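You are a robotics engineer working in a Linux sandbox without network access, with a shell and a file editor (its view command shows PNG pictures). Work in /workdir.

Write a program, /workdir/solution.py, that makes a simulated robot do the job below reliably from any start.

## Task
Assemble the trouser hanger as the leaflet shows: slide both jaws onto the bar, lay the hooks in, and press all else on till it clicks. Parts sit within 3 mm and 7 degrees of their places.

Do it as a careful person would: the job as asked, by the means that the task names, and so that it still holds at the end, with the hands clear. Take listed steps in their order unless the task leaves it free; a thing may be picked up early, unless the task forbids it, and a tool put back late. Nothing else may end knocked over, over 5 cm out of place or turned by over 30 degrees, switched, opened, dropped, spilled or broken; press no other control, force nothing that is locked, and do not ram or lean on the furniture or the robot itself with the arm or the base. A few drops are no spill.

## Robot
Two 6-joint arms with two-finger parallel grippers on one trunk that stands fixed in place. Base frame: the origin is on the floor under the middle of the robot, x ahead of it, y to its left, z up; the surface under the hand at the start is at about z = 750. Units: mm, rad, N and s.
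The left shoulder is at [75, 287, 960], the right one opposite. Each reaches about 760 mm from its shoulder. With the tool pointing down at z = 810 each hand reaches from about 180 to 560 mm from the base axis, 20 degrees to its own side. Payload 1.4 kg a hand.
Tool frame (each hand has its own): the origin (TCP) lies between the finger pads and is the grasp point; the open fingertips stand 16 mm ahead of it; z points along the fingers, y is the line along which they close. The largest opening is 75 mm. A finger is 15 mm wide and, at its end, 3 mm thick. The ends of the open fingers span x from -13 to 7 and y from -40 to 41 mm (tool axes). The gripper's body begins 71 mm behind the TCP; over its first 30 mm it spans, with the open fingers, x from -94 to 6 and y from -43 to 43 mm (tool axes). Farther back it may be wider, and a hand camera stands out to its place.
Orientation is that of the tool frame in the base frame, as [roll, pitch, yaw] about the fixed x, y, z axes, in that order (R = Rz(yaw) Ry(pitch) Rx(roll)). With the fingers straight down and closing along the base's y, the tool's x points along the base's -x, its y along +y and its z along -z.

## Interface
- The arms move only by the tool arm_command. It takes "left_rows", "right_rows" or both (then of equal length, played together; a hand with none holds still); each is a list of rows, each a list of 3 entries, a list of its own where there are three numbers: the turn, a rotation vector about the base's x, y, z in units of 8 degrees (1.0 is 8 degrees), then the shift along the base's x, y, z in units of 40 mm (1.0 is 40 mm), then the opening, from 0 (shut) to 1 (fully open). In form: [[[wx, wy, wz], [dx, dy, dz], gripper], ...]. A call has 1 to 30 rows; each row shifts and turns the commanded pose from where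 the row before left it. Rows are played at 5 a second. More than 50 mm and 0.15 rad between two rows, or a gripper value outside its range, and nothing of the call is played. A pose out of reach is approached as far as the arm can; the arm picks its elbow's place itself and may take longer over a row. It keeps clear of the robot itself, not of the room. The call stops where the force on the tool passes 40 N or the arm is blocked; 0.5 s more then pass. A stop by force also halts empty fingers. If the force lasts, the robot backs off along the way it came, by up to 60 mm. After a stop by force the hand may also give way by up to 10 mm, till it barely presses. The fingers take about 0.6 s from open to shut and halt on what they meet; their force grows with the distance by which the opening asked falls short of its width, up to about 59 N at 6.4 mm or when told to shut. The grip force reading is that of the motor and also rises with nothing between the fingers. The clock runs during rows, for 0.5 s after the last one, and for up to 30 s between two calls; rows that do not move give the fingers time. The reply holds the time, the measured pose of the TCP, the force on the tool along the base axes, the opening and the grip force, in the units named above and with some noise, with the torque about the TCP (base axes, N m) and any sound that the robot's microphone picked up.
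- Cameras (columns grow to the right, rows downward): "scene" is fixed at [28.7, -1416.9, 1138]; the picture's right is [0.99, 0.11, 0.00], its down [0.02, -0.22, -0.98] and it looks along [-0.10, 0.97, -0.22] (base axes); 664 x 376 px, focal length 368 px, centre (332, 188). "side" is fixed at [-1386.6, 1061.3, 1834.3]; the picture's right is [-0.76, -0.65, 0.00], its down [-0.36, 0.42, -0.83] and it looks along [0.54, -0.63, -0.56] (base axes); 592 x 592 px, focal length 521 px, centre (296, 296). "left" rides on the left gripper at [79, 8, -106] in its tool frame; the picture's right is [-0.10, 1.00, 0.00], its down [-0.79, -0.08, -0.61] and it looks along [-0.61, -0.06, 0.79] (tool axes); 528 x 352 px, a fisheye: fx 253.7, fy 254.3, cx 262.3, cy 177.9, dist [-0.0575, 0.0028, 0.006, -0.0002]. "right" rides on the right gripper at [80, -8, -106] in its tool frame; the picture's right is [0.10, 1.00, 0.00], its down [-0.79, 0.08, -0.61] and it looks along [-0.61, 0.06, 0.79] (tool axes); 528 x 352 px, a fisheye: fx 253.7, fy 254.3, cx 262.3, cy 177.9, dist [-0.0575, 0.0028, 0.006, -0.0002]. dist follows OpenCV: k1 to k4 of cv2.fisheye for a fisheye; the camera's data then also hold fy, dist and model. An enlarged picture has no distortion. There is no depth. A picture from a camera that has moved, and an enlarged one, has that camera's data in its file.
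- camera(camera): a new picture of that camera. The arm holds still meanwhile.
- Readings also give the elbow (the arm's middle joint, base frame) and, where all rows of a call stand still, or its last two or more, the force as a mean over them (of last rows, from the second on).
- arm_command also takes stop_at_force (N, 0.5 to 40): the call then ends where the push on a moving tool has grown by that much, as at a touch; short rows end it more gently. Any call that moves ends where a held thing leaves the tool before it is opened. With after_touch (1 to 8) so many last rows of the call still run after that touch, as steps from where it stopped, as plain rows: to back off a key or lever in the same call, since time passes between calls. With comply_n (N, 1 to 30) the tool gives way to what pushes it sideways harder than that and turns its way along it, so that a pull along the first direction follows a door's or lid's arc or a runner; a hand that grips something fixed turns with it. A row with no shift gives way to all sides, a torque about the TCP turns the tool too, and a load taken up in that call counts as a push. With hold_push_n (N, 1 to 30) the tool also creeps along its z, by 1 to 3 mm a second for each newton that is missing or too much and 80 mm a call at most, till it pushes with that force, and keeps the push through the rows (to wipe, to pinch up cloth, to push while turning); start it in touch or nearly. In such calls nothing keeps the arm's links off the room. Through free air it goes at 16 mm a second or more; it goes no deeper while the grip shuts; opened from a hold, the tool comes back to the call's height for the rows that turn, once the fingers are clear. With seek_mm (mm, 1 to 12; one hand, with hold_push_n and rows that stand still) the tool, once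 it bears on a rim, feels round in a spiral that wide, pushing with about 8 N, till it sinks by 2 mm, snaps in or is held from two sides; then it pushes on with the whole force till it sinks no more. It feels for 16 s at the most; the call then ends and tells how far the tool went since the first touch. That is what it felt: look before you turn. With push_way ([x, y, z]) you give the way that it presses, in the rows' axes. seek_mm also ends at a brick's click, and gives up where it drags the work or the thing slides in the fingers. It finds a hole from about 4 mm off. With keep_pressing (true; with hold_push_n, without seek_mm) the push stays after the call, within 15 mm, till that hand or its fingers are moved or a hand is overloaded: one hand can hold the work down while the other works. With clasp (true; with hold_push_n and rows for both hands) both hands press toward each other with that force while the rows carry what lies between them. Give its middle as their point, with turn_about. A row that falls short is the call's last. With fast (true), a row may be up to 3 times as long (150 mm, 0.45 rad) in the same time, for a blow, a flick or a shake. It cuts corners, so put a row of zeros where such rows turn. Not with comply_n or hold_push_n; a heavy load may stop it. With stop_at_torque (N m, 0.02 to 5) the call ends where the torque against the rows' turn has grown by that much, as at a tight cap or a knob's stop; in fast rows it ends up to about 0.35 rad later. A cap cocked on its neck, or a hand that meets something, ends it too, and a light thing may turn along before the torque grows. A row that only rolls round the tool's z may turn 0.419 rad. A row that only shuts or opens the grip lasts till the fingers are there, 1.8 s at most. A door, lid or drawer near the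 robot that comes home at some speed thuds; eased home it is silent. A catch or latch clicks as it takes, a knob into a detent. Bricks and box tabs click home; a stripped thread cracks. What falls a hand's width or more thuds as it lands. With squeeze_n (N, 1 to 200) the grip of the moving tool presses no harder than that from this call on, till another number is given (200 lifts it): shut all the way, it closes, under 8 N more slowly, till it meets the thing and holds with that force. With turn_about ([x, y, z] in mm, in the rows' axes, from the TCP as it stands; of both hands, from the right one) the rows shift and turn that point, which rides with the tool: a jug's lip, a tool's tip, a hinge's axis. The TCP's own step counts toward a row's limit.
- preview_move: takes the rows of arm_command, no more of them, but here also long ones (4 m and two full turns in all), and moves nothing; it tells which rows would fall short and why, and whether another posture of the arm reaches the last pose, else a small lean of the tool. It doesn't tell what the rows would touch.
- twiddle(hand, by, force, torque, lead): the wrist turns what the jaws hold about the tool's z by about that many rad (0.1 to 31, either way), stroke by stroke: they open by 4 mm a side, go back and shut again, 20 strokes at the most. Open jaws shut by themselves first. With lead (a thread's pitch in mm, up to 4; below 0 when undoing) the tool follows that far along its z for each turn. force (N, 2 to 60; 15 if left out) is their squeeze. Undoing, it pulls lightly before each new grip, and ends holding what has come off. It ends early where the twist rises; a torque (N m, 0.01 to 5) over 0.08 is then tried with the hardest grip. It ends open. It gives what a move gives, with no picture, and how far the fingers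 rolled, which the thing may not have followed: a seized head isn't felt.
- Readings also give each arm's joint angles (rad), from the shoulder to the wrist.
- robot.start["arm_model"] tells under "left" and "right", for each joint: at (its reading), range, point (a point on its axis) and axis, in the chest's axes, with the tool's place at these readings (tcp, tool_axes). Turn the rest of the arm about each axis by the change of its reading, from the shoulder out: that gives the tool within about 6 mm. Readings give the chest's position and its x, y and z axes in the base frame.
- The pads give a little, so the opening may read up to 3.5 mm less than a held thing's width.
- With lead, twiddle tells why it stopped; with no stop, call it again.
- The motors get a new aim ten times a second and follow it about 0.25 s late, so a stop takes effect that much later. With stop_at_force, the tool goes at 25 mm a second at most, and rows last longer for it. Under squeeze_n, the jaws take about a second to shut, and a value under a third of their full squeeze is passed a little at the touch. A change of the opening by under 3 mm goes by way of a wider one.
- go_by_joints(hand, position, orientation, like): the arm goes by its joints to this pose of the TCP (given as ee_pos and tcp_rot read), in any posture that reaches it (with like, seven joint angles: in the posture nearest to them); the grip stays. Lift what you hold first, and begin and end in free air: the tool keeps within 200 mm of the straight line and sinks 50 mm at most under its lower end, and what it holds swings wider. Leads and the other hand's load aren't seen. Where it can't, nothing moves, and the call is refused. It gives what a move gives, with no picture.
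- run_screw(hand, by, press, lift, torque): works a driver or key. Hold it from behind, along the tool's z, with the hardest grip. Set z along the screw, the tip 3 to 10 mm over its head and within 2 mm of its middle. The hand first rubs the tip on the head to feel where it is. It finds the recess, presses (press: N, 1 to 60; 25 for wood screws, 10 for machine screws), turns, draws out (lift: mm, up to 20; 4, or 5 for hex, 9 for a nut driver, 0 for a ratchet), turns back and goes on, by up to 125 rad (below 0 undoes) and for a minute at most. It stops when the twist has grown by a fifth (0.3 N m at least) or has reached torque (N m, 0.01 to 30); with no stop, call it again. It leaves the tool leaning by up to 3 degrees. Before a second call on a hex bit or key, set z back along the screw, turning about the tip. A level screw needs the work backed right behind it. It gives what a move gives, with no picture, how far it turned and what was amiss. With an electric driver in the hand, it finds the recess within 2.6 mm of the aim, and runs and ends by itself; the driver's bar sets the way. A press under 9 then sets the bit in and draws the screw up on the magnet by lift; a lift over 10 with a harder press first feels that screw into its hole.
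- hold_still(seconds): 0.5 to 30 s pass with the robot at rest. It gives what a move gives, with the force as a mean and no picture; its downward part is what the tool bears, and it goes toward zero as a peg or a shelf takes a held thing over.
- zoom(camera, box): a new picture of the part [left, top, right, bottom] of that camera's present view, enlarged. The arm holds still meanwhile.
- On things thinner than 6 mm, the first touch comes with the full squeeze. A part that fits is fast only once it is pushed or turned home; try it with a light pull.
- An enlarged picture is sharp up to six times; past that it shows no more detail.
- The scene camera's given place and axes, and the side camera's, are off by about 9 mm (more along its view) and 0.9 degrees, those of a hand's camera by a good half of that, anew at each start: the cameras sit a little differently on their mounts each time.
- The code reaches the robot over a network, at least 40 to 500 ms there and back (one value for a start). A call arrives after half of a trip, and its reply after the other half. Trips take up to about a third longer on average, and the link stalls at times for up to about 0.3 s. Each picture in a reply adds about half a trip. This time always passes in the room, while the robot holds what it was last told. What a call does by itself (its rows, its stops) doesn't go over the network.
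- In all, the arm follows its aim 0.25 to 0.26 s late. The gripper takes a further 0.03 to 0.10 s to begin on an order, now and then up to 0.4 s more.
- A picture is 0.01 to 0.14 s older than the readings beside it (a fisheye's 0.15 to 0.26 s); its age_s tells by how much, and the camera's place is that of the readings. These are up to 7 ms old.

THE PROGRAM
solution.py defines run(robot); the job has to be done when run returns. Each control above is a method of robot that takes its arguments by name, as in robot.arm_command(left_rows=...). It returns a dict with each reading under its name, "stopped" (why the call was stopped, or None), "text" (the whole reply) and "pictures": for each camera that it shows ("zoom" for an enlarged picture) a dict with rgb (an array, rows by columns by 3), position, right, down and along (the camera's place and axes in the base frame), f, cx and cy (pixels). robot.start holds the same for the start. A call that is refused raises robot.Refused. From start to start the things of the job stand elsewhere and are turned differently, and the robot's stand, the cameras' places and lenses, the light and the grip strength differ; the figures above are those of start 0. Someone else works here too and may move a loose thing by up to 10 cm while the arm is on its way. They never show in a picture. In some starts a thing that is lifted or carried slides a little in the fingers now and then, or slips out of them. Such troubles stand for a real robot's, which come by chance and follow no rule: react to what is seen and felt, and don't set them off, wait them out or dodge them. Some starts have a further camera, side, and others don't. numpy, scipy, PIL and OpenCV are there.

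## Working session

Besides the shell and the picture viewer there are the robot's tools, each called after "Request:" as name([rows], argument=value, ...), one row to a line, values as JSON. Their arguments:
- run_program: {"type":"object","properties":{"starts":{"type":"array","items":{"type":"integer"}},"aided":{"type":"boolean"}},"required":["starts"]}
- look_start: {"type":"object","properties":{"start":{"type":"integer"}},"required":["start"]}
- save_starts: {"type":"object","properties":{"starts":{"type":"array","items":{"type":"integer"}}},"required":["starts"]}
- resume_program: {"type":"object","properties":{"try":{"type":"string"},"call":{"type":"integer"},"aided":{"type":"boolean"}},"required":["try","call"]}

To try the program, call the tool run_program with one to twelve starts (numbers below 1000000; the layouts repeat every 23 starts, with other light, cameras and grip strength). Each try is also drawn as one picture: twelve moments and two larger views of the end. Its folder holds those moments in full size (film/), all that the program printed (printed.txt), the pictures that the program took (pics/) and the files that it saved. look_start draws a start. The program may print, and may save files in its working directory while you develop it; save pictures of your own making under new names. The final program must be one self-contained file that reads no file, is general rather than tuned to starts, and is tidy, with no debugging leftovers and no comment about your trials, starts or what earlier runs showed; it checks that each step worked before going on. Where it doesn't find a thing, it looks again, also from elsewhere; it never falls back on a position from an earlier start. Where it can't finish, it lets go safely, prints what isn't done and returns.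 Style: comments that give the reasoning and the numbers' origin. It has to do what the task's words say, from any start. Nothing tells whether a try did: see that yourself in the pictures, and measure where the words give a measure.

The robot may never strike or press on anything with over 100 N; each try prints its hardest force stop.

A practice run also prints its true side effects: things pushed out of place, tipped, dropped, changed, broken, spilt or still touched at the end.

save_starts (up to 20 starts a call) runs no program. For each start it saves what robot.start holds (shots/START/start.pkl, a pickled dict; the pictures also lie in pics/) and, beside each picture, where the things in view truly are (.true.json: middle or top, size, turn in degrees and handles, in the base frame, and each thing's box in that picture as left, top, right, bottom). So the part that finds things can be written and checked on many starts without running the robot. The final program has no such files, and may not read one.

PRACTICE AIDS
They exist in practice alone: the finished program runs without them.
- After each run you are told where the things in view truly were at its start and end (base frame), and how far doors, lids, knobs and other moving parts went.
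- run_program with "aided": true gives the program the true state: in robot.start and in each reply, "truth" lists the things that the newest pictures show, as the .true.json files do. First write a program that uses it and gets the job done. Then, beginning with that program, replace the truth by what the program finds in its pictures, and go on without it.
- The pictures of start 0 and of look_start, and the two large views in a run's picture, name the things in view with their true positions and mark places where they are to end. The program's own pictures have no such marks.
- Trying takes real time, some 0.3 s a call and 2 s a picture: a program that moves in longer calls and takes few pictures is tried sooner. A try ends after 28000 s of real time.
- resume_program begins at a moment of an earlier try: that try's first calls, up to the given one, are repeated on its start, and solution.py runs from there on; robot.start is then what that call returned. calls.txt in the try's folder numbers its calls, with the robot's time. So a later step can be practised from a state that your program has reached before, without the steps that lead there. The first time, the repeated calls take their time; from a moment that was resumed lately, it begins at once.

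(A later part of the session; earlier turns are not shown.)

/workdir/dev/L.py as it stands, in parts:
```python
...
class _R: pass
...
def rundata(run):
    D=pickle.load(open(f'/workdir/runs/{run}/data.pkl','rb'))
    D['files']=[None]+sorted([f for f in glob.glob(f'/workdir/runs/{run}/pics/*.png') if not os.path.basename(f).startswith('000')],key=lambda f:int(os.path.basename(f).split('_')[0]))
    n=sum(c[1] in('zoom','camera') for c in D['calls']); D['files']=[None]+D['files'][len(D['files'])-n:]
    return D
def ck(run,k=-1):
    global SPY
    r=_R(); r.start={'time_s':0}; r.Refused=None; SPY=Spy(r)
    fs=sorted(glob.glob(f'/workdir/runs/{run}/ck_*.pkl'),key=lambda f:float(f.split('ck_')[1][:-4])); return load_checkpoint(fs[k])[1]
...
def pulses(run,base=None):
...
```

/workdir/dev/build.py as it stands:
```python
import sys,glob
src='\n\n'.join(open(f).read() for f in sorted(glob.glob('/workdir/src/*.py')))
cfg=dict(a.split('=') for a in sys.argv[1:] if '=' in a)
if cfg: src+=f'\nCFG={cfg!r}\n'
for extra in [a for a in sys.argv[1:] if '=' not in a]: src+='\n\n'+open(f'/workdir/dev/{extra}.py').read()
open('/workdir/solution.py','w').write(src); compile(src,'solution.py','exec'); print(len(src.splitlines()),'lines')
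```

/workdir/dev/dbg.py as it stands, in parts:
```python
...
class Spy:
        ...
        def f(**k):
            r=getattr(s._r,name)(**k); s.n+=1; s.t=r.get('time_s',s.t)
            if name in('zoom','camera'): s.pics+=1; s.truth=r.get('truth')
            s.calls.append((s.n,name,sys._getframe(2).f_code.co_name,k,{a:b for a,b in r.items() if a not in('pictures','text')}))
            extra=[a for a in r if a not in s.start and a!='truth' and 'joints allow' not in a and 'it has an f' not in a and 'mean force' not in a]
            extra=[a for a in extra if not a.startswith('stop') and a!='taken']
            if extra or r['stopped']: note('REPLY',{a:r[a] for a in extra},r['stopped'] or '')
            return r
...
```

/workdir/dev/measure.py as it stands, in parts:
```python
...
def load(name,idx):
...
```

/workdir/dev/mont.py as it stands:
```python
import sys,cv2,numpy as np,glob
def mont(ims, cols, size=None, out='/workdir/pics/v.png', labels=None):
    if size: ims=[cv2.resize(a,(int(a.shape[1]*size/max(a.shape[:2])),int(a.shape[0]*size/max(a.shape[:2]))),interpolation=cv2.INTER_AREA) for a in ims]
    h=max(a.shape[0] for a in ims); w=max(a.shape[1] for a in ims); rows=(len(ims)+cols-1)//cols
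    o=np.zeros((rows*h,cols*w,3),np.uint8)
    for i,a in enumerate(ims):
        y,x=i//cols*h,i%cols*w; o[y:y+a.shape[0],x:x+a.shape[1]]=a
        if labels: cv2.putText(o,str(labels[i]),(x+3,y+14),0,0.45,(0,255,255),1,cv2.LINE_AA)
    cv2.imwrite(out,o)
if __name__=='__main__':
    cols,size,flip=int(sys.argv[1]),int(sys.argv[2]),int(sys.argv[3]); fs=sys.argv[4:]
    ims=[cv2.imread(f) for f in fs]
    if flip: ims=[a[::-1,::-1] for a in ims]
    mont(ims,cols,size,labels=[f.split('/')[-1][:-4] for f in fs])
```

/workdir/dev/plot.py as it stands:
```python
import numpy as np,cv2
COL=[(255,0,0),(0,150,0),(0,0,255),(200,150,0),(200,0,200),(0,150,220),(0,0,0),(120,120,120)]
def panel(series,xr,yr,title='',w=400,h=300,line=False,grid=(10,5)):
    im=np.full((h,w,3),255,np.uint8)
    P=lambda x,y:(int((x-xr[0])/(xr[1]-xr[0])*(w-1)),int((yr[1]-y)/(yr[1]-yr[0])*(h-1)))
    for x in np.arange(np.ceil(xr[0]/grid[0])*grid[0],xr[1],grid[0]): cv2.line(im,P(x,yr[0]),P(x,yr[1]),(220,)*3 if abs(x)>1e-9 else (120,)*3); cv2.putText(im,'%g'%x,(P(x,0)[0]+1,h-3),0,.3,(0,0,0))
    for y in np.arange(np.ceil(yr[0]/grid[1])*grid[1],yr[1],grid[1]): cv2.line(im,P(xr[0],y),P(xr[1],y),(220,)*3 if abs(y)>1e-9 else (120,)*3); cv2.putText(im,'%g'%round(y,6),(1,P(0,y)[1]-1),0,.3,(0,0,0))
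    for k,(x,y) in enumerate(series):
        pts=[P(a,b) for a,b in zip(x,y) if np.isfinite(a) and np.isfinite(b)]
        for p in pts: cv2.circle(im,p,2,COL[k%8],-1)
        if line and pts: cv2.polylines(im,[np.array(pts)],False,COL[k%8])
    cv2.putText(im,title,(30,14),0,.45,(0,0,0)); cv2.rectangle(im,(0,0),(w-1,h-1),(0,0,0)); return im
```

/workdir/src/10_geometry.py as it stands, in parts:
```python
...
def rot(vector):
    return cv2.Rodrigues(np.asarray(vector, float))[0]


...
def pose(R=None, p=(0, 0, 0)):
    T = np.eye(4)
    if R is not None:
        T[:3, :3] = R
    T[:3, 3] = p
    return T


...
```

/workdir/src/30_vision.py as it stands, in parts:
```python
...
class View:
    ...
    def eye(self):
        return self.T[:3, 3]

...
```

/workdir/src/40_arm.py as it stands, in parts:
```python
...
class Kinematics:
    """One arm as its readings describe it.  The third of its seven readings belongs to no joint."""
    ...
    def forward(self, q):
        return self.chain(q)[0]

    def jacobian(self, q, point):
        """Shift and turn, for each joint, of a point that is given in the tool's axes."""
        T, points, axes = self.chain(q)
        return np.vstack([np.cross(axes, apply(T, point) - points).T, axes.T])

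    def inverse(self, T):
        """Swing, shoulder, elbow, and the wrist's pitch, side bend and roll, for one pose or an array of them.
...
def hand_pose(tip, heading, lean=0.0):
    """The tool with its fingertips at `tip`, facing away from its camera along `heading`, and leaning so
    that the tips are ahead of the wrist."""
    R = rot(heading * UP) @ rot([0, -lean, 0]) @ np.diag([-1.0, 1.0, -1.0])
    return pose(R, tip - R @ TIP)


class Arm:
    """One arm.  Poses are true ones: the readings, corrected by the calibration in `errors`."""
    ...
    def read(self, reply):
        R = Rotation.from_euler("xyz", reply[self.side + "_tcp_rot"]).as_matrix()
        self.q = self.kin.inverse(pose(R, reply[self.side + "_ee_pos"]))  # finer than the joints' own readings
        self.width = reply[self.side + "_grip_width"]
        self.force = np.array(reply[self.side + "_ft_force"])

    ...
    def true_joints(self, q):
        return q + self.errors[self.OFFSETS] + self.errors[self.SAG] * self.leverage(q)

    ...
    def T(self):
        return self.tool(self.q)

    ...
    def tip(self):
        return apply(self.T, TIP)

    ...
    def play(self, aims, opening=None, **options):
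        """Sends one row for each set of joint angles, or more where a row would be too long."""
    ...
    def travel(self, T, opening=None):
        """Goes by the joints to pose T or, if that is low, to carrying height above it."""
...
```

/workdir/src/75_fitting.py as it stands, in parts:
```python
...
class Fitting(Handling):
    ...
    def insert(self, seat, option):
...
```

```bash
cd /workdir; cat > /tmp/a.py <<'EOF'
exec(open('/workdir/dev/L.py').read())
D=rundata('020_start7')
c=[c for c in D['calls'] if c[4].get('truth')]
print(len(c),len(D['calls'])); print(c[50][1],c[50][4]['truth'][:2])
print({k for c in D['calls'] for k in c[4]})
for s in (0,1,3,4,5,6,7,8,9,10,11):
    D=rundata(f'020_start{s}'); print(s,[(c[0],c[4]['heard']) for c in D['calls'] if c[4].get('heard','snap')!='snap'])
EOF
python3 /tmp/a.py; dev/lg 020_start1 | grep -v "   part" | head -70
```

```text
1039 1039
zoom [{'name': 'white hanger frame', 'centre': [449.0, -50.0, 759.0], 'size': [332.0, 64.0, 19.0], 'yaw': -93.0, 'tilt': 0, 'foot_top_z': [750.0, 769.0]}, {'name': 'large grey hook', 'centre': [593.0, 80.0, 755.0], 'size': [56.0, 102.0, 10.0], 'yaw': 69.0, 'tilt': 0, 'foot_top_z': [750.0, 760.0]}]
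{'5.46 times; it has an f, cx and cy of its own', '4.78 times; it has an f, cx and cy of its own', '3.25 times; it has an f, cx and cy of its own', '1.23 times; it has an f, cx and cy of its own', '2.31 times; it has an f, cx and cy of its own', '1.77 times; it has an f, cx and cy of its own', '2.06 times; it has an f, cx and cy of its own', '5.10 times; it has an f, cx and cy of its own', '2.39 times; it has an f, cx and cy of its own', '1.85 times; it has an f, cx and cy of its own', '3.60 times; it has an f, cx and cy of its own', '4.49 times; it has an f, cx and cy of its own', 'left_grip_width', '2.12 times; it has an f, cx and cy of its own', '5.37 times; it has an f, cx and cy of its own', 'stopped', '1.07 times; it has an f, cx and cy of its own', '1.40 times; it has an f, cx and cy of its own', '1.60 times; it has an f, cx and cy of its own', '5.06 times; it has an f, cx and cy of its own', '5.67 times; it has an f, cx and cy of its own', '3.32 times; it has an f, cx and cy of its own', 'right_mean force', '4.16 times; it has an f, cx and cy of its own', 'left_grasp_force', '4.48 times; it has an f, cx and cy of its own', '5.47 times; it has an f, cx and cy of its own', '5.53 times; it has an f, cx and cy of its own', '0.72 times; it has an f, cx and cy of its own', '3.72 times; it has an f, cx and cy of its own', 'left_elbow', '1.56 times; it has an f, cx and cy of its own', '4.68 times; it has an f, cx and cy of its own', '1.35 times; it has an f, cx and cy of its own', 'chest position', '0.73 times; it has an f, cx and cy of its own', '2.47 times; it has an f, cx and cy of its own', '2.40 times; it has an f, cx and cy of its own', '2.28 times; it has an f, cx and cy of its own', 'right hand out of reach, approached as far as the arm can', '2.32 times; it has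 an f, cx and cy of its own', '2.37 times; it has an f, cx and cy of its own', '3.50 times; it has an f, cx and cy of its own', 'right_ft_force', 'right_ee_pos', '4.58 times; it has an f, cx and cy of its own', '1.12 times; it has an f, cx and cy of its own', '1.84 times; it has an f, cx and cy of its own', '2.49 times; it has an f, cx and cy of its own', '5.76 times; it has an f, cx and cy of its own', '1.24 times; it has an f, cx and cy of its own', '2.57 times; it has an f, cx and cy of its own', '4.45 times; it has an f, cx and cy of its own', '3.47 times; it has an f, cx and cy of its own', '5.68 times; it has an f, cx and cy of its own', '3.35 times; it has an f, cx and cy of its own', '5.59 times; it has an f, cx and cy of its own', '2.51 times; it has an f, cx and cy of its own', '2.55 times; it has an f, cx and cy of its own', '5.43 times; it has an f, cx and cy of its own', '1.94 times; it has an f, cx and cy of its own', '2.87 times; it has an f, cx and cy of its own', '5.78 times; it has an f, cx and cy of its own', '5.71 times; it has an f, cx and cy of its own', '4.05 times; it has an f, cx and cy of its own', '1.71 times; it has an f, cx and cy of its own', '1.04 times; it has an f, cx and cy of its own', '3.57 times; it has an f, cx and cy of its own', 'left_joint angles', '3.53 times; it has an f, cx and cy of its own', "right joints allow a turn about the tool's z of", '3.81 times; it has an f, cx and cy of its own', '2.50 times; it has an f, cx and cy of its own', 'time_s', '1.32 times; it has an f, cx and cy of its own', '5.61 times; it has an f, cx and cy of its own', '0.49 times; it has an f, cx and cy of its own', '0.86 times; it has an f, cx and cy of its own', '0.79 times; it has an f, cx and cy of its own', '3.07 times; it has an f, cx and cy of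 its own', '1.82 times; it has an f, cx and cy of its own', '5.54 times; it has an f, cx and cy of its own', '1.21 times; it has an f, cx and cy of its own', '2.03 times; it has an f, cx and cy of its own', '5.28 times; it has an f, cx and cy of its own', '4.86 times; it has an f, cx and cy of its own', '1.45 times; it has an f, cx and cy of its own', '3.13 times; it has an f, cx and cy of its own', 'chest axes', '5.44 times; it has an f, cx and cy of its own', 'left_ee_pos', '4.32 times; it has an f, cx and cy of its own', '4.53 times; it has an f, cx and cy of its own', 'stopped in row 7 (right hand)', '1.93 times; it has an f, cx and cy of its own', 'right_grip_width', '4.26 times; it has an f, cx and cy of its own', '2.53 times; it has an f, cx and cy of its own', '5.70 times; it has an f, cx and cy of its own', '2.34 times; it has an f, cx and cy of its own', '4.23 times; it has an f, cx and cy of its own', '5.04 times; it has an f, cx and cy of its own', '3.28 times; it has an f, cx and cy of its own', '5.01 times; it has an f, cx and cy of its own', '1.63 times; it has an f, cx and cy of its own', 'left_ft_force', '2.83 times; it has an f, cx and cy of its own', '1.88 times; it has an f, cx and cy of its own', '2.61 times; it has an f, cx and cy of its own', 'left_mean force', '0.97 times; it has an f, cx and cy of its own', '3.80 times; it has an f, cx and cy of its own', '1.97 times; it has an f, cx and cy of its own', '0.69 times; it has an f, cx and cy of its own', '2.15 times; it has an f, cx and cy of its own', '1.73 times; it has an f, cx and cy of its own', '3.11 times; it has an f, cx and cy of its own', '1.66 times; it has an f, cx and cy of its own', '4.80 times; it has an f, cx and cy of its own', '3.49 times; it has an f, cx and cy of its own', 'right_tcp_rot',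 '3.93 times; it has an f, cx and cy of its own', 'taken', '0.81 times; it has an f, cx and cy of its own', '1.03 times; it has an f, cx and cy of its own', '1.34 times; it has an f, cx and cy of its own', '1.00 times; it has an f, cx and cy of its own', '5.31 times; it has an f, cx and cy of its own', '2.24 times; it has an f, cx and cy of its own', '3.20 times; it has an f, cx and cy of its own', '1.05 times; it has an f, cx and cy of its own', '2.52 times; it has an f, cx and cy of its own', '3.91 times; it has an f, cx and cy of its own', 'left_tcp_rot', '3.23 times; it has an f, cx and cy of its own', '1.86 times; it has an f, cx and cy of its own', '2.69 times; it has an f, cx and cy of its own', '1.49 times; it has an f, cx and cy of its own', '2.04 times; it has an f, cx and cy of its own', '5.52 times; it has an f, cx and cy of its own', '3.58 times; it has an f, cx and cy of its own', '3.34 times; it has an f, cx and cy of its own', '3.00 times; it has an f, cx and cy of its own', '3.94 times; it has an f, cx and cy of its own', '2.07 times; it has an f, cx and cy of its own', '5.75 times; it has an f, cx and cy of its own', '5.60 times; it has an f, cx and cy of its own', '2.60 times; it has an f, cx and cy of its own', '5.66 times; it has an f, cx and cy of its own', '4.46 times; it has an f, cx and cy of its own', '1.17 times; it has an f, cx and cy of its own', 'right_ft_torque', '5.69 times; it has an f, cx and cy of its own', 'right_joint angles', '1.01 times; it has an f, cx and cy of its own', '5.20 times; it has an f, cx and cy of its own', '3.77 times; it has an f, cx and cy of its own', '5.57 times; it has an f, cx and cy of its own', '1.36 times; it has an f, cx and cy of its own', '5.74 times; it has an f, cx and cy of its own', '5.63 times; it has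 an f, cx and cy of its own', 'truth', '1.95 times; it has an f, cx and cy of its own', '0.80 times; it has an f, cx and cy of its own', '5.11 times; it has an f, cx and cy of its own', '3.16 times; it has an f, cx and cy of its own', '1.76 times; it has an f, cx and cy of its own', '5.65 times; it has an f, cx and cy of its own', 'right_elbow', '2.45 times; it has an f, cx and cy of its own', '2.10 times; it has an f, cx and cy of its own', '2.02 times; it has an f, cx and cy of its own', '0.84 times; it has an f, cx and cy of its own', '1.22 times; it has an f, cx and cy of its own', 'stops so far', '1.33 times; it has an f, cx and cy of its own', '4.24 times; it has an f, cx and cy of its own', '1.74 times; it has an f, cx and cy of its own', '4.62 times; it has an f, cx and cy of its own', '1.90 times; it has an f, cx and cy of its own', '5.18 times; it has an f, cx and cy of its own', '1.18 times; it has an f, cx and cy of its own', '1.87 times; it has an f, cx and cy of its own', '1.59 times; it has an f, cx and cy of its own', '4.75 times; it has an f, cx and cy of its own', '2.99 times; it has an f, cx and cy of its own', '5.29 times; it has an f, cx and cy of its own', 'right_grasp_force', '2.44 times; it has an f, cx and cy of its own', '1.09 times; it has an f, cx and cy of its own', '3.10 times; it has an f, cx and cy of its own', '5.16 times; it has an f, cx and cy of its own', '2.29 times; it has an f, cx and cy of its own', '5.55 times; it has an f, cx and cy of its own', '3.26 times; it has an f, cx and cy of its own', '2.17 times; it has an f, cx and cy of its own', '3.09 times; it has an f, cx and cy of its own', '2.68 times; it has an f, cx and cy of its own', '2.63 times; it has an f, cx and cy of its own', '3.68 times; it has an f, cx and cy of its own',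 '2.74 times; it has an f, cx and cy of its own', '5.73 times; it has an f, cx and cy of its own', 'left_ft_torque', "left joints allow a turn about the tool's z of", '5.64 times; it has an f, cx and cy of its own', '5.79 times; it has an f, cx and cy of its own', '5.32 times; it has an f, cx and cy of its own', '3.24 times; it has an f, cx and cy of its own', '3.98 times; it has an f, cx and cy of its own', '5.33 times; it has an f, cx and cy of its own', 'heard', 'stopped in row 2 (right hand)', '1.13 times; it has an f, cx and cy of its own', '1.55 times; it has an f, cx and cy of its own'}
0 []
1 []
3 [(700, 'pop')]
4 [(969, 'pop'), (1174, 'snap, snap')]
5 []
6 []
7 []
8 []
9 []
10 [(757, 'thud')]
11 []
[3 p1] fingers left 0.99 [-0.24  2.11  2.43]
[62 p52] fingers right 1.0 [-7.75  4.65  5.75]
[119 p103] missing []
[119 p103] >> move_frame
[119 p103] >> pick jaw <right lean 0 cost 0.3 at [ 348. -121.] 140>
[142 p109] >> move_frame
[142 p109] >> pick frame <right lean 10 cost 1.7 at [486. -59.] -90>
[145 p111]    fit locate frame 0.90/465 [-0.33  1.41 -1.93] [ 0.2 -0.5  0.1]
[175 p115] >> pick small hook <right lean 0 cost 0.6 at [ 377. -437.] -21>
[187 p119] >> insert small hook <right lean 0 cost 0.3 at [411. -36.] -100>
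[205 p126] aligned [-0.62  0.63 18.81]
[210 p126] entered [ 3.65 -2.56  5.2 ]
[211 p127]    fit sight_hanger frame 0.35/355 [ 1.   -2.66 -0.05] [-0.1  0.1  0.6]
[211 p127] SETBACK the frame is no longer where it was
[225 p129]    fit locate small hook 0.97/361 [-0.15 -1.09  1.26] [ 0.6 -0.1 -0.1]
[225 p129] >> find_hanger
[227 p130]    fit find_hanger frame 0.86/464 [ 0.38 -0.04  1.56] [ 0.   0.7 -0.6]
[227 p130] >> pick small hook <right lean 0 cost 0.6 at [ 375. -437.] -21>
[242 p134] >> insert small hook <right lean 0 cost 0.3 at [406. -39.] -100>
[262 p141] aligned [-1.03  0.74 18.57]
[266 p141] entered [ 0.29 -1.65 10.98]
[267 p142]    fit sight_hanger frame 0.97/274 [-0.21 -1.49 -0.37] [-0.1 -0.2  0. ]
[271 p143] aligned [-0.41  0.37 10.95]
[273 p143] entered [ 2.12 -0.52  6.37]
[274 p144]    fit sight_hanger frame 0.98/303 [ 1.75 -0.55 -0.41] [-0.1 -0.2 -0.3]
[276 p144] pressed 4 [ 0.99 -0.09 -0.76]
[279 p145] sits small hook 0.97 [ 0.19  0.04 -0.06] [ 0.03 -0.37 -0.19]
[279 p145] >> pick large hook <left lean -10 cost 1.6 at [671. 118.] 91>
[302 p150] SETBACK the fingers did not get round the large hook
[304 p150] >> pick large hook <left lean 20 cost 1.9 at [672. 117.] 91>
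[324 p153] SETBACK the fingers did not get round the large hook
[326 p153] >> pick large hook <left lean -10 cost 1.6 at [670. 114.] 91>
[347 p158] SETBACK the fingers did not get round the large hook
[349 p158] >> pick large hook <left lean -10 cost 1.6 at [669. 115.] 91>
[370 p163] SETBACK the fingers did not get round the large hook
[370 p163] >> pick large hook <left lean -10 cost 1.5 at [667. 113.] 91>
[395 p170]    fit check_load large hook 0.96/482 [-0.82  2.72 -0.14] [-0.6  0.1 -0. ]
[413 p172] >> pick large hook <left lean 20 cost 1.8 at [474.  39.] -58>
[435 p176]    fit check_load large hook 0.94/524 [0.13 2.03 0.02] [-0.1 -0.1 -0.1]
[435 p176] >> insert large hook <left lean 20 cost 2.0 at [402. -40.] -100>
[440 p179]    fit sight_hanger frame 0.96/327 [1.07 1.24 0.63] [ 0.6 -0.1 -0. ]
[448 p181]    fit sight_hanger frame 0.99/301 [ 0.95  2.06 -0.26] [-0.2  0.2  0.1]
[452 p182]    fit sight_hanger frame 0.92/379 [0.63 2.08 1.04] [ 0.4 -0.1 -0.1]
[456 p183]    fit sight_hanger frame 0.20/346 [-1.44  0.08  0.02] [ 0.  -0.1 -0.9]
[456 p183] SETBACK the frame is no longer where it was
[466 p185] >> find_hanger
[470 p186] >> pick large hook <left lean 20 cost 1.8 at [477.  42.] -58>
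[490 p189] SETBACK the fingers did not get round the large hook
[492 p189] >> pick large hook <left lean 20 cost 1.8 at [476.  42.] -58>
[498 p192]    fit locate large hook 0.95/556 [-0.07  1.21 -0.97] [-0.1  0.2 -0.1]
[515 p193]    fit check_load large hook 0.95/527 [0.18 3.79 2.  ] [ 0.5 -0.7  0.1]
[515 p193] >> insert large hook <left lean 20 cost 1.9 at [401. -39.] -100>
[519 p196]    fit sight_hanger frame 0.36/663 [0.25 1.75 0.15] [ 0.  -0.5 -0.6]
[519 p196] SETBACK the frame is no longer where it was
[531 p198]    fit locate large hook 0.95/560 [-0.02  1.61 -2.04] [ 0.4 -0.4 -0.1]
[531 p198] >> find_hanger
[535 p199]    fit find_hanger frame 0.80/880 [ 0.47 -0.34  0.35] [0.  0.2 2.8]
[535 p199] >> pick large hook <left lean 20 cost 1.8 at [480.  43.] -58>
[558 p203] >> insert large hook <left lean 20 cost 1.9 at [400. -39.] -100>
[567 p207]    fit sight_hanger frame 0.92/360 [-1.03 -3.05 -0.08] [0.3 0.2 0.2]
[585 p208]    fit sight_hanger frame 0.46/332 [-0.63  0.19 -0.25] [-0.1  0.2  0.1]
[589 p209]    fit sight_hanger frame 0.43/288 [ 0.22  0.2  -0.2 ] [-0.   0.1 -0.1]
[589 p209] SETBACK the frame is no longer where it was
[600 p211] >> find_hanger
[603 p212]    fit find_hanger frame 0.81/877 [-0.43 -0.42  1.38] [ 0.   0.6 -0.2]
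[603 p212] >> pick large hook <left lean 20 cost 1.8 at [481.  43.] -57>
[607 p214]    fit locate large hook 0.95/557 [ 0.2   0.96 -1.21] [-0.2  0.4  0.2]
[618 p216] >> insert large hook <left lean 20 cost 1.8 at [394. -35.] -100>
[639 p222]    fit sight_hanger frame 0.94/312 [ 1.27 -1.19 -0.31] [ 0.1  0.2 -0.1]
[645 p223] aligned [ 0.19  0.5  10.97]
```

```bash
cd /workdir; cat > dev/pu.py <<'EOF'
exec(open('/workdir/dev/L.py').read())
P=pulses(sys.argv[1]); R=[tuple(map(int,a.split('-'))) for a in sys.argv[2:]]
i=lambda v:' '.join(f'{x:4.0f}' for x in v*1000)
for p in P:
    if any(a<=p['n']<=b for a,b in R):
        ref=p['aims'][0]-p['q0'] if p['who']=='pulse' else p['aims'][-1]-p['q0']
        print(p['n'],p['who'][:3],p['side'][0],len(p['aims']),'|',i(ref),'|',' '.join(f'{x:4.0f}' for x in (p['q']-p['q0'])*1000),'|',*(p['tip']-[0,0,750]).round(1), '' if p['who']=='pulse' else p['q'])
EOF
python3 dev/pu.py 020_start1 283-302 568-589
```

```text
287 fol l 6 |    0   26   24  -57    7    6 |    1   18   51  -67    2    5 | 560.7 127.8 12.7 [ 0.46  1.27  0.65  1.18  1.73 -1.55]
289 pul l 2 |   -0   54   -0  -62   30   -0 |    1    4   -0  -13    3   -1 | 563.2 126.6 11.0 
290 pul l 2 |   -0   59   -0  -42   32   -0 |   -0    4   -0   -8    2   -1 | 564.4 126.4 9.3 
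291 pul l 2 |   -0   64   -0    0    0   -0 |   -1   14   -2    0    2    1 | 562.8 127.9 3.2 
292 pul l 2 |   -0  -46   -0    0    0   -0 |    2    4   -7    0    2   -0 | 563.4 126.7 2.9 
293 pul l 2 |   -0  -55   -0   30   32   -0 |    2   -8   21  -14    5   -0 | 562.7 126.8 2.1 
294 pul l 2 |   -0  -51   -0    0   33   -0 |   -2    3   -1   -2    7   -0 | 563.9 128.6 1.6 
295 pul l 2 |   -0  -66   -0   48  -37   -0 |    0  -10   18   -6   -5    1 | 562.1 128.5 1.9 
296 pul l 2 |   -0  -58   -0  -32  -29   -0 |   -0   -1    5   -8    0    1 | 562.9 128.2 1.4 
297 pul l 2 |   -0  -65   -0   41  -36   -0 |   -1  -25   41  -13   -4   -1 | 559.9 129.7 3.3 
298 pul l 2 |   -0  -31   -0  -52  -34   -0 |   -1   -3    1   -6   -5   -0 | 561.4 128.7 4.0 
299 pul l 2 |   -0    0   -0  -51    0   -0 |    0    5    1  -12    0    1 | 562.9 127.9 1.3 
300 pul l 2 |   -0  -39   -0   42    0   -0 |   -0   -3    5    0   -0   -2 | 562.1 128.3 1.4 
301 pul l 2 |   -0  -42   -0    0    0   -0 |   -0   -2    5   -3    0    2 | 561.7 128.6 1.2 
302 pul l 2 |   -0  -47   -0  -33    0   -0 |   -0  -10   19  -15    0   -2 | 561.8 128.7 1.1 
568 pul l 2 |   -0  -72   -0   32    0   -0 |    2  -18   14    4    0    0 | 484.5 -54.0 12.6 
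569 pul l 2 |   -0  -55   -0    0   46   -0 |   -1    1   -3    1    3   -1 | 485.2 -53.6 13.0 
570 pul l 2 |   -0  -63   -0    0    0   -0 |    1   -3  -24    9   -2    1 | 488.3 -57.7 21.2 
571 pul l 2 |   -0    0   -0   55   50   -0 |    0   -6  -12   21    8   -1 | 488.4 -56.1 27.2 
572 pul l 2 |   -0   63   -0   27   -0   -0 |   -2   12   -3    7    1    0 | 486.7 -53.1 21.4 
573 pul l 2 |   -0   58   -0  -41   -0   -0 |   -2    0    1  -11   -1   -0 | 489.0 -53.8 21.2 
574 pul l 2 |   -0   70   -0    0  -37   -0 |   -0    5   19   -5  -11    0 | 484.0 -52.1 13.0 
575 pul l 2 |   -0  -62   -0  -41    0   -0 |   -0   -2    2  -10   -2   -0 | 485.5 -53.7 13.6 
576 pul l 2 |   -0  -64   -0    0    0   -0 |    0  -25   25  -12    1   -1 | 486.0 -54.2 20.2 
577 pul l 2 |   -0   69   -0  -33   -0   -0 |   -0   14  -10    8   -1    1 | 484.7 -53.0 15.3 
578 pul l 2 |   -0    0   -0  -52    0   -0 |    1    8    1   -1    0    0 | 483.3 -52.2 10.5 
579 pul l 2 |   -0  -47   -0  -52    0   -0 |    1   -2  -54   16    0    1 | 491.4 -59.8 26.1 
580 pul l 2 |   -0    0   -0   75   -0   -0 |   -0    3  -21   43    1    0 | 487.0 -55.7 28.9 
581 pul l 2 |   -0   60   -0    0   44   -0 |   -2   26  -23    8    6   -2 | 488.1 -53.7 21.5 
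582 pul l 2 |   -0   39   -0  -50  -29   -0 |    0    6    6  -10   -7    1 | 486.9 -54.6 16.6 
583 pul l 2 |   -0   32   -0  -40   -0   -0 |    1    0   -6    3   -0    0 | 487.3 -55.5 18.0 
584 pul l 2 |   -0   43   -0  -42   37   -0 |   -0   -0   -3   -5    3   -0 | 489.4 -56.5 19.3 
586 pul l 2 |   -0    0   -0   34   40   -0 |   -0   -4  -19    6    4   -1 | 493.1 -58.4 26.6 
587 pul l 2 |   -0    0   -1   72  -16   -0 |    0   -2  -30   24   -0    0 | 494.4 -59.8 35.3 
588 pul l 2 |   -0    0   -1   79   37   -0 |    1   -5   10   14    2   -0 | 490.4 -56.1 34.5 
```

```bash
cd /workdir; cat > dev/pu.py <<'EOF'
exec(open('/workdir/dev/L.py').read())
P=pulses(sys.argv[1]); R=[tuple(map(int,a.split('-'))) for a in sys.argv[2:]]; A={a.side:a for a in ck(sys.argv[1],0).arms}
i=lambda v:' '.join(f'{x:3.0f}' for x in v*1000)
for p in P:
    if any(a<=p['n']<=b for a,b in R):
        s=p['side']; ref=p['aims'][0]-p['q0'] if p['who']=='pulse' else p['aims'][-1]-p['q0']
        w=np.r_[p['r'][s+'_ft_force'],1000*np.array(p['r'][s+'_ft_torque'])]; lead=-A[s].kin.jacobian(p['q'],(0,0,0)).T@w/Arm.STIFFNESS
        print(p['n'],p['who'][:3],s[0],'|',i(ref[1:5]),'|',i((p['q']-p['q0'])[1:5]),'| off',i(lead-(p['aims'][-1]-p['q'])),'| dq',i((np.array(p['r'][s+'_joint angles'])[[1,3]]-p['q'][1:3])),'|',(p['tip'][2]-750).round(1), p['q'][2].round(2))
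EOF
python3 dev/pu.py 020_start1 256-264 283-302 568-589
```

```text
256 pul r |  -0  -0 -22  32 |   1  -3  -6   2 | off   6   2  -0   7 -26   0 | dq   0   2 | 20.7 1.47
257 pul r |  -0  -0  38 -31 |  -0   0  10  -3 | off  -3  -2  -6 -32   9   0 | dq   0   1 | 21.1 1.47
258 pul r |  -0  -0 -24   0 |   0  -0  -5   1 | off   2   3   1  -7  -8   1 | dq  -0   2 | 20.8 1.47
260 pul r |  -0  -0 -17  32 |   1  -2   2   3 | off  -4   7   6  34  17  -3 | dq  -1   3 | 20.7 1.47
261 pul r |  -0  -0 -23 -28 |  -0   0  -2  -2 | off  -1   6   5   4   4  -1 | dq  -1   3 | 20.7 1.47
263 pul r |  44  -0   0   0 |   4   2  -1   0 | off   3   3  -4 -40  -2   3 | dq   0   1 | 18.9 1.47
264 pul r |  44  -0   0   0 |   5  -3   3  -1 | off   2  -3 -10 -19 -13   1 | dq  -0   4 | 17.8 1.47
287 fol l |  26  24 -57   7 |  18  51 -67   2 | off  -0 -19  16 -67  14 -10 | dq   3  -6 | 12.7 0.65
289 pul l |  54  -0 -62  30 |   4  -0 -13   3 | off  -5   1   1  15  22   4 | dq   2  -5 | 11.0 0.65
290 pul l |  59  -0 -42  32 |   4  -0  -8   2 | off   5  -8 -15 -104  -2 -17 | dq  -0   2 | 9.3 0.65
291 pul l |  64  -0   0   0 |  14  -2   0   2 | off   0  10  -2  19   4   5 | dq   0  -2 | 3.2 0.64
292 pul l | -46  -0   0   0 |   4  -7   0   2 | off -18  49  48 355  17  72 | dq   1  -0 | 2.9 0.64
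293 pul l | -55  -0  30  32 |  -8  21 -14   5 | off  17 -27  -5 -192 -16 -30 | dq   2  -4 | 2.1 0.66
294 pul l | -51  -0   0  33 |   3  -1  -2   7 | off  -7  41  52 363  11  69 | dq   3  -4 | 1.6 0.66
295 pul l | -66  -0  48 -37 | -10  18  -6  -5 | off  -5  13  50 207  -9  48 | dq   2  -4 | 1.9 0.67
296 pul l | -58  -0 -32 -29 |  -1   5  -8   0 | off -19  40  57 319  15  67 | dq  -2   3 | 1.4 0.68
297 pul l | -65  -0  41 -36 | -25  41 -13  -4 | off  -5 -20  41 -41  -2  -3 | dq   2  -3 | 3.3 0.72
298 pul l | -31  -0 -52 -34 |  -3   1  -6  -5 | off  11 -35 -43 -299  -8 -62 | dq  -0   0 | 4.0 0.72
299 pul l |   0  -0 -51   0 |   5   1 -12   0 | off  -4   9   8  43   9   7 | dq  -2   3 | 1.3 0.72
300 pul l | -39  -0  42   0 |  -3   5   0  -0 | off -15  36  59 341  14  66 | dq   0  -1 | 1.4 0.73
301 pul l | -42  -0   0   0 |  -2   5  -3   0 | off  -2  -4   4 -11   8  -1 | dq  -0  -1 | 1.2 0.73
302 pul l | -47  -0 -33   0 | -10  19 -15   0 | off  -2 -17  12 -56   8 -14 | dq  -2   2 | 1.1 0.75
568 pul l | -72  -0  32   0 | -18  14   4   0 | off   7 -24   2 -95 -10  15 | dq  -1   3 | 12.6 0.69
569 pul l | -55  -0   0  46 |   1  -3   1   3 | off  -1  11  11  91   3 -13 | dq   0  -0 | 13.0 0.68
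570 pul l | -63  -0   0   0 |  -3 -24   9  -2 | off   0 -13 -39 -116  -1  13 | dq   0   2 | 21.2 0.66
571 pul l |   0  -0  55  50 |  -6 -12  21   8 | off   5 -17 -36 -189 -13  26 | dq   0  -2 | 27.2 0.65
572 pul l |  63  -0  27  -0 |  12  -3   7   1 | off   7 -23 -46 -287 -22  32 | dq  -3   5 | 21.4 0.64
573 pul l |  58  -0 -41  -0 |   0   1 -11  -1 | off  -4 -14 -12 -81  -0   3 | dq   2  -5 | 21.2 0.64
574 pul l |  70  -0   0 -37 |   5  19  -5 -11 | off   1 -10   6 -72 -10   7 | dq   1  -1 | 13.0 0.66
575 pul l | -62  -0 -41   0 |  -2   2 -10  -2 | off  -8   7  10  22  19 -12 | dq   0  -1 | 13.6 0.67
576 pul l | -64  -0   0   0 | -25  25 -12   1 | off   7 -52 -21 -358 -17  31 | dq   4  -3 | 20.2 0.69
577 pul l |  69  -0 -33  -0 |  14 -10   8  -1 | off  -3 -22 -52 -255   3  20 | dq   2  -6 | 15.3 0.68
578 pul l |   0  -0 -52   0 |   8   1  -1   0 | off   6  26  32 225 -14 -18 | dq   1  -1 | 10.5 0.68
579 pul l | -47  -0 -52   0 |  -2 -54  16   0 | off   3 -15 -75 -148  -3  17 | dq  -0  -0 | 26.1 0.63
580 pul l |   0  -0  75  -0 |   3 -21  43   1 | off  -1 -26 -66 -307   1  37 | dq  -1   2 | 28.9 0.61
581 pul l |  60  -0   0  44 |  26 -23   8   6 | off  -5  10 -34 -31  16  -5 | dq   3  -6 | 21.5 0.58
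582 pul l |  39  -0 -50 -29 |   6   6 -10  -7 | off  -3 -11 -15 -172   1  11 | dq  -1   3 | 16.6 0.59
583 pul l |  32  -0 -40  -0 |   0  -6   3  -0 | off   0   7   7 115   0 -15 | dq   1  -3 | 18.0 0.58
584 pul l |  43  -0 -42  37 |  -0  -3  -5   3 | off   3 -30 -46 -338  -9  33 | dq  -3   5 | 19.3 0.58
586 pul l |   0  -0  34  40 |  -4 -19   6   4 | off   5 -16 -40 -169 -13  20 | dq   3  -4 | 26.6 0.56
587 pul l |   0  -1  72 -16 |  -2 -30  24  -0 | off   4 -35 -77 -358  -7  35 | dq  -5  10 | 35.3 0.53
588 pul l |   0  -1  79  37 |  -5  10  14   2 | off   5 -37 -31 -298 -10  31 | dq   0  -3 | 34.5 0.54
```

```bash
cd /workdir; cat > /tmp/a.py <<'EOF'
exec(open('/workdir/dev/L.py').read())
ALL=[]
for s in (0,1,3,4,5,6,7,8,9,10,11):
    D=rundata(f'020_start{s}'); j=ck(f'020_start{s}',0); rr=_R(); rr.start=D['start']; A={x:Arm(rr,x) for x in('left','right')}
    for a in j.arms: A[a.side].errors=a.errors
    for n,name,who,k,r in D['calls']:
        if name!='arm_command': continue
        side='left' if 'left_rows' in k else 'right'; a=A[side]; q0=a.q; aims=[]; j0=getattr(a,'jr',q0)
        for w,d,g in k[side+'_rows']:
            a.aim=pose(rot(np.radians(w)*8)@a.aim[:3,:3],a.aim[:3,3]+np.array(d)*40); aims.append(a.kin.inverse(a.aim))
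        z0=a.tip[2]-750
        a.read(r); a.jr=np.array(r[side+'_joint angles'])[Kinematics.JOINTS]
        if r['stopped']: a.aim=a.kin.forward(a.q)
        ALL.append(dict(s=s,n=n,who=who,side=side,q0=q0,q=a.q,j0=j0,j=a.jr,aims=np.array(aims),bend=q0[2]-a.kin.zero[2],tb=a.true_joints(q0)[2]-a.kin.zero[2],z0=z0,z=a.tip[2]-750,t=r['time_s']))
pickle.dump(ALL,open('/tmp/all.pkl','wb')); print(a.kin.zero, a.kin.low,a.kin.high)
P=[p for p in ALL if p['who']=='pulse']
b=np.array([p['bend'] for p in P]); e=np.array([(p['j']-p['j0'])[2] for p in P])*1000; nz=np.array([(p['j']-p['q'])[2] for p in P])*1000
for lo,hi in zip([0,.3,.35,.4,.45,.5,.55,.6,.7,.8,1,1.3,1.6,2],[.3,.35,.4,.45,.5,.55,.6,.7,.8,1,1.3,1.6,2,3]):
    m=(b>=lo)&(b<hi)
    if m.any(): print(lo,m.sum(),'elbow move',e[m].mean().round(1),e[m].std().round(1),np.percentile(abs(e[m]),95).round(),'noise',nz[m].mean().round(1),nz[m].std().round(1))
EOF
OMP_NUM_THREADS=1 python3 /tmp/a.py
```

```text
[0.   1.57 0.24 1.33 1.57 0.  ] [-2.58 -1.54  0.03 -1.54  0.03 -2.06] [3.02 2.06 3.05 1.54 3.11 2.06]
0 111 elbow move -7.3 32.4 52.0 noise -2.5 8.1
0.3 97 elbow move -4.5 23.5 52.0 noise 0.1 4.9
0.35 150 elbow move -1.5 22.5 45.0 noise 0.0 3.8
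0.4 162 elbow move 1.7 20.9 46.0 noise -0.3 3.6
0.45 226 elbow move 3.1 13.8 29.0 noise -0.5 2.9
0.5 232 elbow move 4.0 11.7 27.0 noise -0.2 2.9
0.55 214 elbow move 1.6 10.3 22.0 noise -0.4 2.6
0.6 254 elbow move 1.4 9.5 19.0 noise -0.1 2.3
0.7 223 elbow move 1.6 9.1 18.0 noise -0.1 2.0
0.8 538 elbow move 1.3 7.6 11.0 noise -0.2 1.7
1 550 elbow move 0.2 8.9 4.0 noise 0.1 1.4
1.3 966 elbow move -2.2 13.3 7.0 noise 0.1 1.2
1.6 2904 elbow move -1.9 12.5 2.0 noise 0.2 1.1
2 316 elbow move -8.5 22.6 51.0 noise 0.0 1.0
```

```bash
cd /workdir; cat dev/plot.py dev/mont.py; cat > /tmp/a.py <<'EOF'
import pickle,numpy as np,sys; sys.path.insert(0,'/workdir/dev')
np.set_printoptions(precision=2,suppress=True,linewidth=200)
ALL=pickle.load(open('/tmp/all.pkl','rb'))
P=[p for p in ALL if p['who']=='pulse']
U=np.array([p['aims'][0]-p['q0'] for p in P])*1000; E=np.array([(p['j']-p['j0']) for p in P])*1000; b=np.array([p['bend'] for p in P]); nz=np.array([(p['q0']-p['j0'])[2] for p in P])*1000
S=np.array([f"{p['s']}{p['side'][0]}" for p in P])
for lo,hi in((.25,.45),(.45,.6),(.6,.8),(.8,1.1)):
  for nm,m2 in(('wrist only',abs(U[:,1])<2),('up',U[:,1]<-2),('down+wrist',(U[:,1]>2)&(abs(U[:,3:]).max(1)>2))):
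    m=(b>=lo)&(b<hi)&m2&(abs(E[:,2])<80); X=np.c_[U[m][:,[1,3,4]],nz[m],np.ones(m.sum())]; c=np.linalg.lstsq(X,E[m,2],rcond=None)[0]
    print(lo,nm,m.sum(),c,'std',E[m,2].std().round(1),'res',(E[m,2]-X@c).std().round(1), 'share>4',(abs(E[m,2])>4).mean().round(2))
for s in sorted(set(S)):
    m=(S==s)&(b<.8)&(b>.3)&(abs(U[:,1])<2)
    if m.sum()>3: print(s,m.sum(),b[m].mean().round(2),np.mean([p['tb'] for p,k in zip(P,m) if k]).round(2),E[m,2].mean().round(1),E[m,2].std().round(1))
EOF
python3 /tmp/a.py
```

```text
import numpy as np,cv2
COL=[(255,0,0),(0,150,0),(0,0,255),(200,150,0),(200,0,200),(0,150,220),(0,0,0),(120,120,120)]
def panel(series,xr,yr,title='',w=400,h=300,line=False,grid=(10,5)):
    im=np.full((h,w,3),255,np.uint8)
    P=lambda x,y:(int((x-xr[0])/(xr[1]-xr[0])*(w-1)),int((yr[1]-y)/(yr[1]-yr[0])*(h-1)))
    for x in np.arange(np.ceil(xr[0]/grid[0])*grid[0],xr[1],grid[0]): cv2.line(im,P(x,yr[0]),P(x,yr[1]),(220,)*3 if abs(x)>1e-9 else (120,)*3); cv2.putText(im,'%g'%x,(P(x,0)[0]+1,h-3),0,.3,(0,0,0))
    for y in np.arange(np.ceil(yr[0]/grid[1])*grid[1],yr[1],grid[1]): cv2.line(im,P(xr[0],y),P(xr[1],y),(220,)*3 if abs(y)>1e-9 else (120,)*3); cv2.putText(im,'%g'%round(y,6),(1,P(0,y)[1]-1),0,.3,(0,0,0))
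    for k,(x,y) in enumerate(series):
        pts=[P(a,b) for a,b in zip(x,y) if np.isfinite(a) and np.isfinite(b)]
        for p in pts: cv2.circle(im,p,2,COL[k%8],-1)
        if line and pts: cv2.polylines(im,[np.array(pts)],False,COL[k%8])
    cv2.putText(im,title,(30,14),0,.45,(0,0,0)); cv2.rectangle(im,(0,0),(w-1,h-1),(0,0,0)); return im
import sys,cv2,numpy as np,glob
def mont(ims, cols, size=None, out='/workdir/pics/v.png', labels=None):
    if size: ims=[cv2.resize(a,(int(a.shape[1]*size/max(a.shape[:2])),int(a.shape[0]*size/max(a.shape[:2]))),interpolation=cv2.INTER_AREA) for a in ims]
    h=max(a.shape[0] for a in ims); w=max(a.shape[1] for a in ims); rows=(len(ims)+cols-1)//cols
    o=np.zeros((rows*h,cols*w,3),np.uint8)
    for i,a in enumerate(ims):
        y,x=i//cols*h,i%cols*w; o[y:y+a.shape[0],x:x+a.shape[1]]=a
        if labels: cv2.putText(o,str(labels[i]),(x+3,y+14),0,0.45,(0,255,255),1,cv2.LINE_AA)
    cv2.imwrite(out,o)
if __name__=='__main__':
    cols,size,flip=int(sys.argv[1]),int(sys.argv[2]),int(sys.argv[3]); fs=sys.argv[4:]
    ims=[cv2.imread(f) for f in fs]
    if flip: ims=[a[::-1,::-1] for a in ims]
    mont(ims,cols,size,labels=[f.split('/')[-1][:-4] for f in fs])
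0.25 wrist only 132 [-1.08 -0.18  0.05  0.62 -4.37] std 23.6 res 21.4 share>4 0.81
0.25 up 112 [ 0.29  0.02 -0.13  0.3  21.28] std 22.7 res 22.1 share>4 0.75
0.25 down+wrist 161 [  0.39  -0.09  -0.13   0.46 -23.6 ] std 19.0 res 17.8 share>4 0.78
0.45 wrist only 197 [ 8.07 -0.11  0.09  0.68 -0.98] std 12.0 res 10.2 share>4 0.49
0.45 up 217 [-0.13 -0.08 -0.01  0.62 -1.34] std 12.1 res 11.7 share>4 0.65
0.45 down+wrist 182 [ 0.07 -0.04  0.01  0.37 -5.02] std 12.3 res 12.1 share>4 0.59
0.6 wrist only 116 [ 0.94 -0.04  0.01  0.9  -1.96] std 7.2 res 6.6 share>4 0.22
0.6 up 136 [ 0.04 -0.08 -0.02 -0.04  5.29] std 8.8 res 8.5 share>4 0.5
0.6 down+wrist 141 [  0.28   0.04   0.04   0.19 -14.22] std 9.4 res 8.7 share>4 0.37
0.8 wrist only 224 [ 3.85 -0.    0.    0.3   0.41] std 1.6 res 1.5 share>4 0.06
0.8 up 127 [ 0.46  0.   -0.11 -0.29 33.25] std 10.5 res 8.9 share>4 0.41
0.8 down+wrist 120 [ 0.13  0.03 -0.02 -0.54 -5.26] std 5.3 res 5.0 share>4 0.19
11l 10 0.72 0.74 0.4 0.8
1l 45 0.5 0.51 -5.5 12.7
3r 38 0.42 0.44 -4.1 13.0
4l 17 0.65 0.64 0.5 16.7
4r 35 0.51 0.52 6.6 16.4
5r 29 0.53 0.54 0.3 10.9
6r 19 0.5 0.5 -33.4 26.0
7l 18 0.59 0.59 0.3 2.5
7r 144 0.55 0.57 3.8 10.1
8l 18 0.61 0.61 6.9 15.4
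8r 20 0.49 0.5 1.3 22.3
9l 10 0.51 0.51 1.1 8.7
```

```bash
cd /workdir; cat > /tmp/a.py <<'EOF'
exec(open('/workdir/dev/L.py').read())
R=[]
for s in (1,4,7,8):
    D=rundata(f'020_start{s}'); last=None
    for n,name,who,k,r in D['calls']:
        if name=='arm_command': side='left' if 'left_rows' in k else 'right'; last=r
        elif last and side+'_ee_pos' in r:
            R.append((r[side+'_joint angles'][3]-.24,np.linalg.norm(np.subtract(r[side+'_ee_pos'],last[side+'_ee_pos'])),np.linalg.norm(np.subtract(r[side+'_ft_force'],last[side+'_ft_force']))))
R=np.array(R); print(R.shape)
for lo,hi in((0,.45),(.45,.6),(.6,.8),(.8,1.1),(1.1,3)):
    m=(R[:,0]>=lo)&(R[:,0]<hi); print(lo,m.sum(),np.percentile(R[m,1:],[50,90,100],axis=0).T.ravel())
D=rundata('020_start1')
for n,name,who,k,r in D['calls'][575:590]: print(n,name[:4],r['left_ee_pos'],r['left_tcp_rot'],r['left_ft_force'],r['left_ft_torque'],r['time_s'])
EOF
python3 /tmp/a.py
```

```text
(0,)Traceback (most recent call last):
  File "/tmp/a.py", line 11, in <module>
    m=(R[:,0]>=lo)&(R[:,0]<hi); print(lo,m.sum(),np.percentile(R[m,1:],[50,90,100],axis=0).T.ravel())
       ~^^^^^
IndexError: too many indices for array: array is 1-dimensional, but 2 were indexed
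```

```bash
cd /workdir; cat > /tmp/a.py <<'EOF'
exec(open('/workdir/dev/L.py').read())
D=rundata('020_start1')
for n,name,who,k,r in D['calls'][575:590]:
    if name=='arm_command': print(n,r['left_ee_pos'],r['left_tcp_rot'],r['left_ft_force'],r['left_ft_torque'],r['time_s'])
print('idle arm force:')
F=np.array([r['right_ft_force']+r['right_ft_torque']+r['right_ee_pos'] for n,name,who,k,r in D['calls'][540:590] if name=='arm_command']); print(F.mean(0),F.std(0)); print(F[:12,:3].T)
EOF
python3 /tmp/a.py
```

```text
576 [490.1, -62.1, 791.5] [-3.097, 0.37, 3.031] [-10.9, 10.2, 0.4] [-0.06, -0.1, 0.06] 732.5
577 [489.0, -61.0, 786.5] [-3.103, 0.36, 3.03] [-8.7, 6.8, -2.0] [-0.06, -0.11, 0.05] 733.8
578 [487.6, -60.3, 781.6] [-3.108, 0.353, 3.028] [8.0, -5.7, -0.5] [0.06, 0.05, 0.0] 734.9
579 [495.3, -67.4, 797.8] [-3.084, 0.386, 3.037] [-5.4, 4.9, 0.1] [-0.07, -0.07, 0.0] 736.0
580 [491.1, -63.5, 800.2] [-3.1, 0.365, 3.032] [-10.9, 9.1, 0.0] [0.06, 0.05, -0.01] 737.2
581 [492.2, -61.7, 792.7] [-3.112, 0.36, 3.03] [-1.6, 0.6, -2.0] [-0.06, -0.06, 0.04] 738.4
582 [491.2, -62.6, 787.8] [-3.107, 0.354, 3.03] [-5.7, 4.1, -0.4] [-0.06, -0.07, 0.03] 739.5
583 [491.5, -63.4, 789.3] [-3.105, 0.356, 3.03] [3.7, -3.3, -0.4] [0.04, 0.04, 0.04] 740.7
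584 [493.5, -64.4, 790.7] [-3.102, 0.365, 3.032] [-10.5, 9.4, -0.1] [-0.02, -0.09, 0.02] 741.8
586 [497.0, -66.1, 798.2] [-3.096, 0.381, 3.035] [-5.2, 5.3, 0.4] [0.03, -0.03, 0.01] 743.5
587 [498.1, -67.3, 807.0] [-3.091, 0.387, 3.037] [-12.1, 10.7, -0.4] [-0.06, -0.04, 0.04] 744.6
588 [494.3, -63.9, 805.9] [-3.105, 0.372, 3.032] [-9.4, 8.7, -1.1] [0.0, -0.02, 0.02] 745.8
590 [489.8, -59.8, 808.1] [-3.11, 0.365, 3.03] [-8.5, 8.1, -2.1] [-0.03, -0.07, 0.0] 748.1
idle arm force:
[  -0.39    0.69    0.51    0.03    0.03   -0.01  234.91 -464.1   917.64] [0.56 0.41 0.5  0.02 0.02 0.02 0.03 0.07 0.24]
[[-1.1  0.1 -0.5 -0.5 -2.   0.2 -0.7  0.6 -1.1 -1.2 -0.8  0.4]
 [ 1.   0.6  0.4  1.   1.1  0.8  1.5  1.  -0.2  1.5  0.5  0.5]
 [ 1.1  0.4  0.4  1.4  0.1  0.4  0.2  0.3  0.4  0.7 -0.5  0.2]]
```

```bash
cd /workdir; cat > dev/t_noise.py <<'EOF'
def run(robot):
    global SPY
    SPY=Spy(robot); a=Arm(SPY,'left'); f=lambda v:' '.join(f'{x*1000:.0f}' for x in v)
    def jr(): return np.array(SPY.calls[-1][4]['left_joint angles'])[Kinematics.JOINTS]
    for bend in (0.35,):
        r=next(r for r in np.arange(600,300,-0.5) if a.kin.inverse(hand_pose(np.array([58+r*.8,287-r*.6,800]),-0.64,0.3))[2]-0.24>bend)
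        a.travel(hand_pose(np.array([58+r*.8,287-r*.6,800]),-0.64,0.3),0); a.play([a.q]); q=a.q.copy(); j0=jr()
        def series(name,fn,n=8):
            o=[]
            for k in range(n): fn(k); o.append(jr()-j0)
            o=np.array(o); print(bend,name,'| sh',f(o[:,1]),'| el',f(o[:,2]),'| wr',f(o[:,3]))
        series('zero',lambda k:a.play([q,q]))
        series('tiny',lambda k:a.play([q+np.eye(6)[5]*.002,q]))
        series('roll',lambda k:a.play([q+np.eye(6)[5]*.05*(-1)**k,q]))
        series('pitch',lambda k:a.play([q+np.eye(6)[3]*.04*(-1)**k,q]))
        series('shoulder',lambda k:a.play([q+np.eye(6)[1]*.05*(-1)**k,q]))
        series('zero',lambda k:a.play([q,q]),4)
        series('rebase',lambda k:a.play([a.q,a.q]))
        series('rebase1',lambda k:a.play([a.q]))
        series('rebase6',lambda k:a.play([a.q]*6))
        series('pitch rebase',lambda k:a.play([a.q+np.eye(6)[3]*.04*(-1)**k,a.q]))
    print(SPY._r.arm_command(left_rows=[[[0,0,0],[0.01234,0,0],0]])['text'])
EOF
python3 dev/build.py dbg t_noise
```

```text
2072 lines
```

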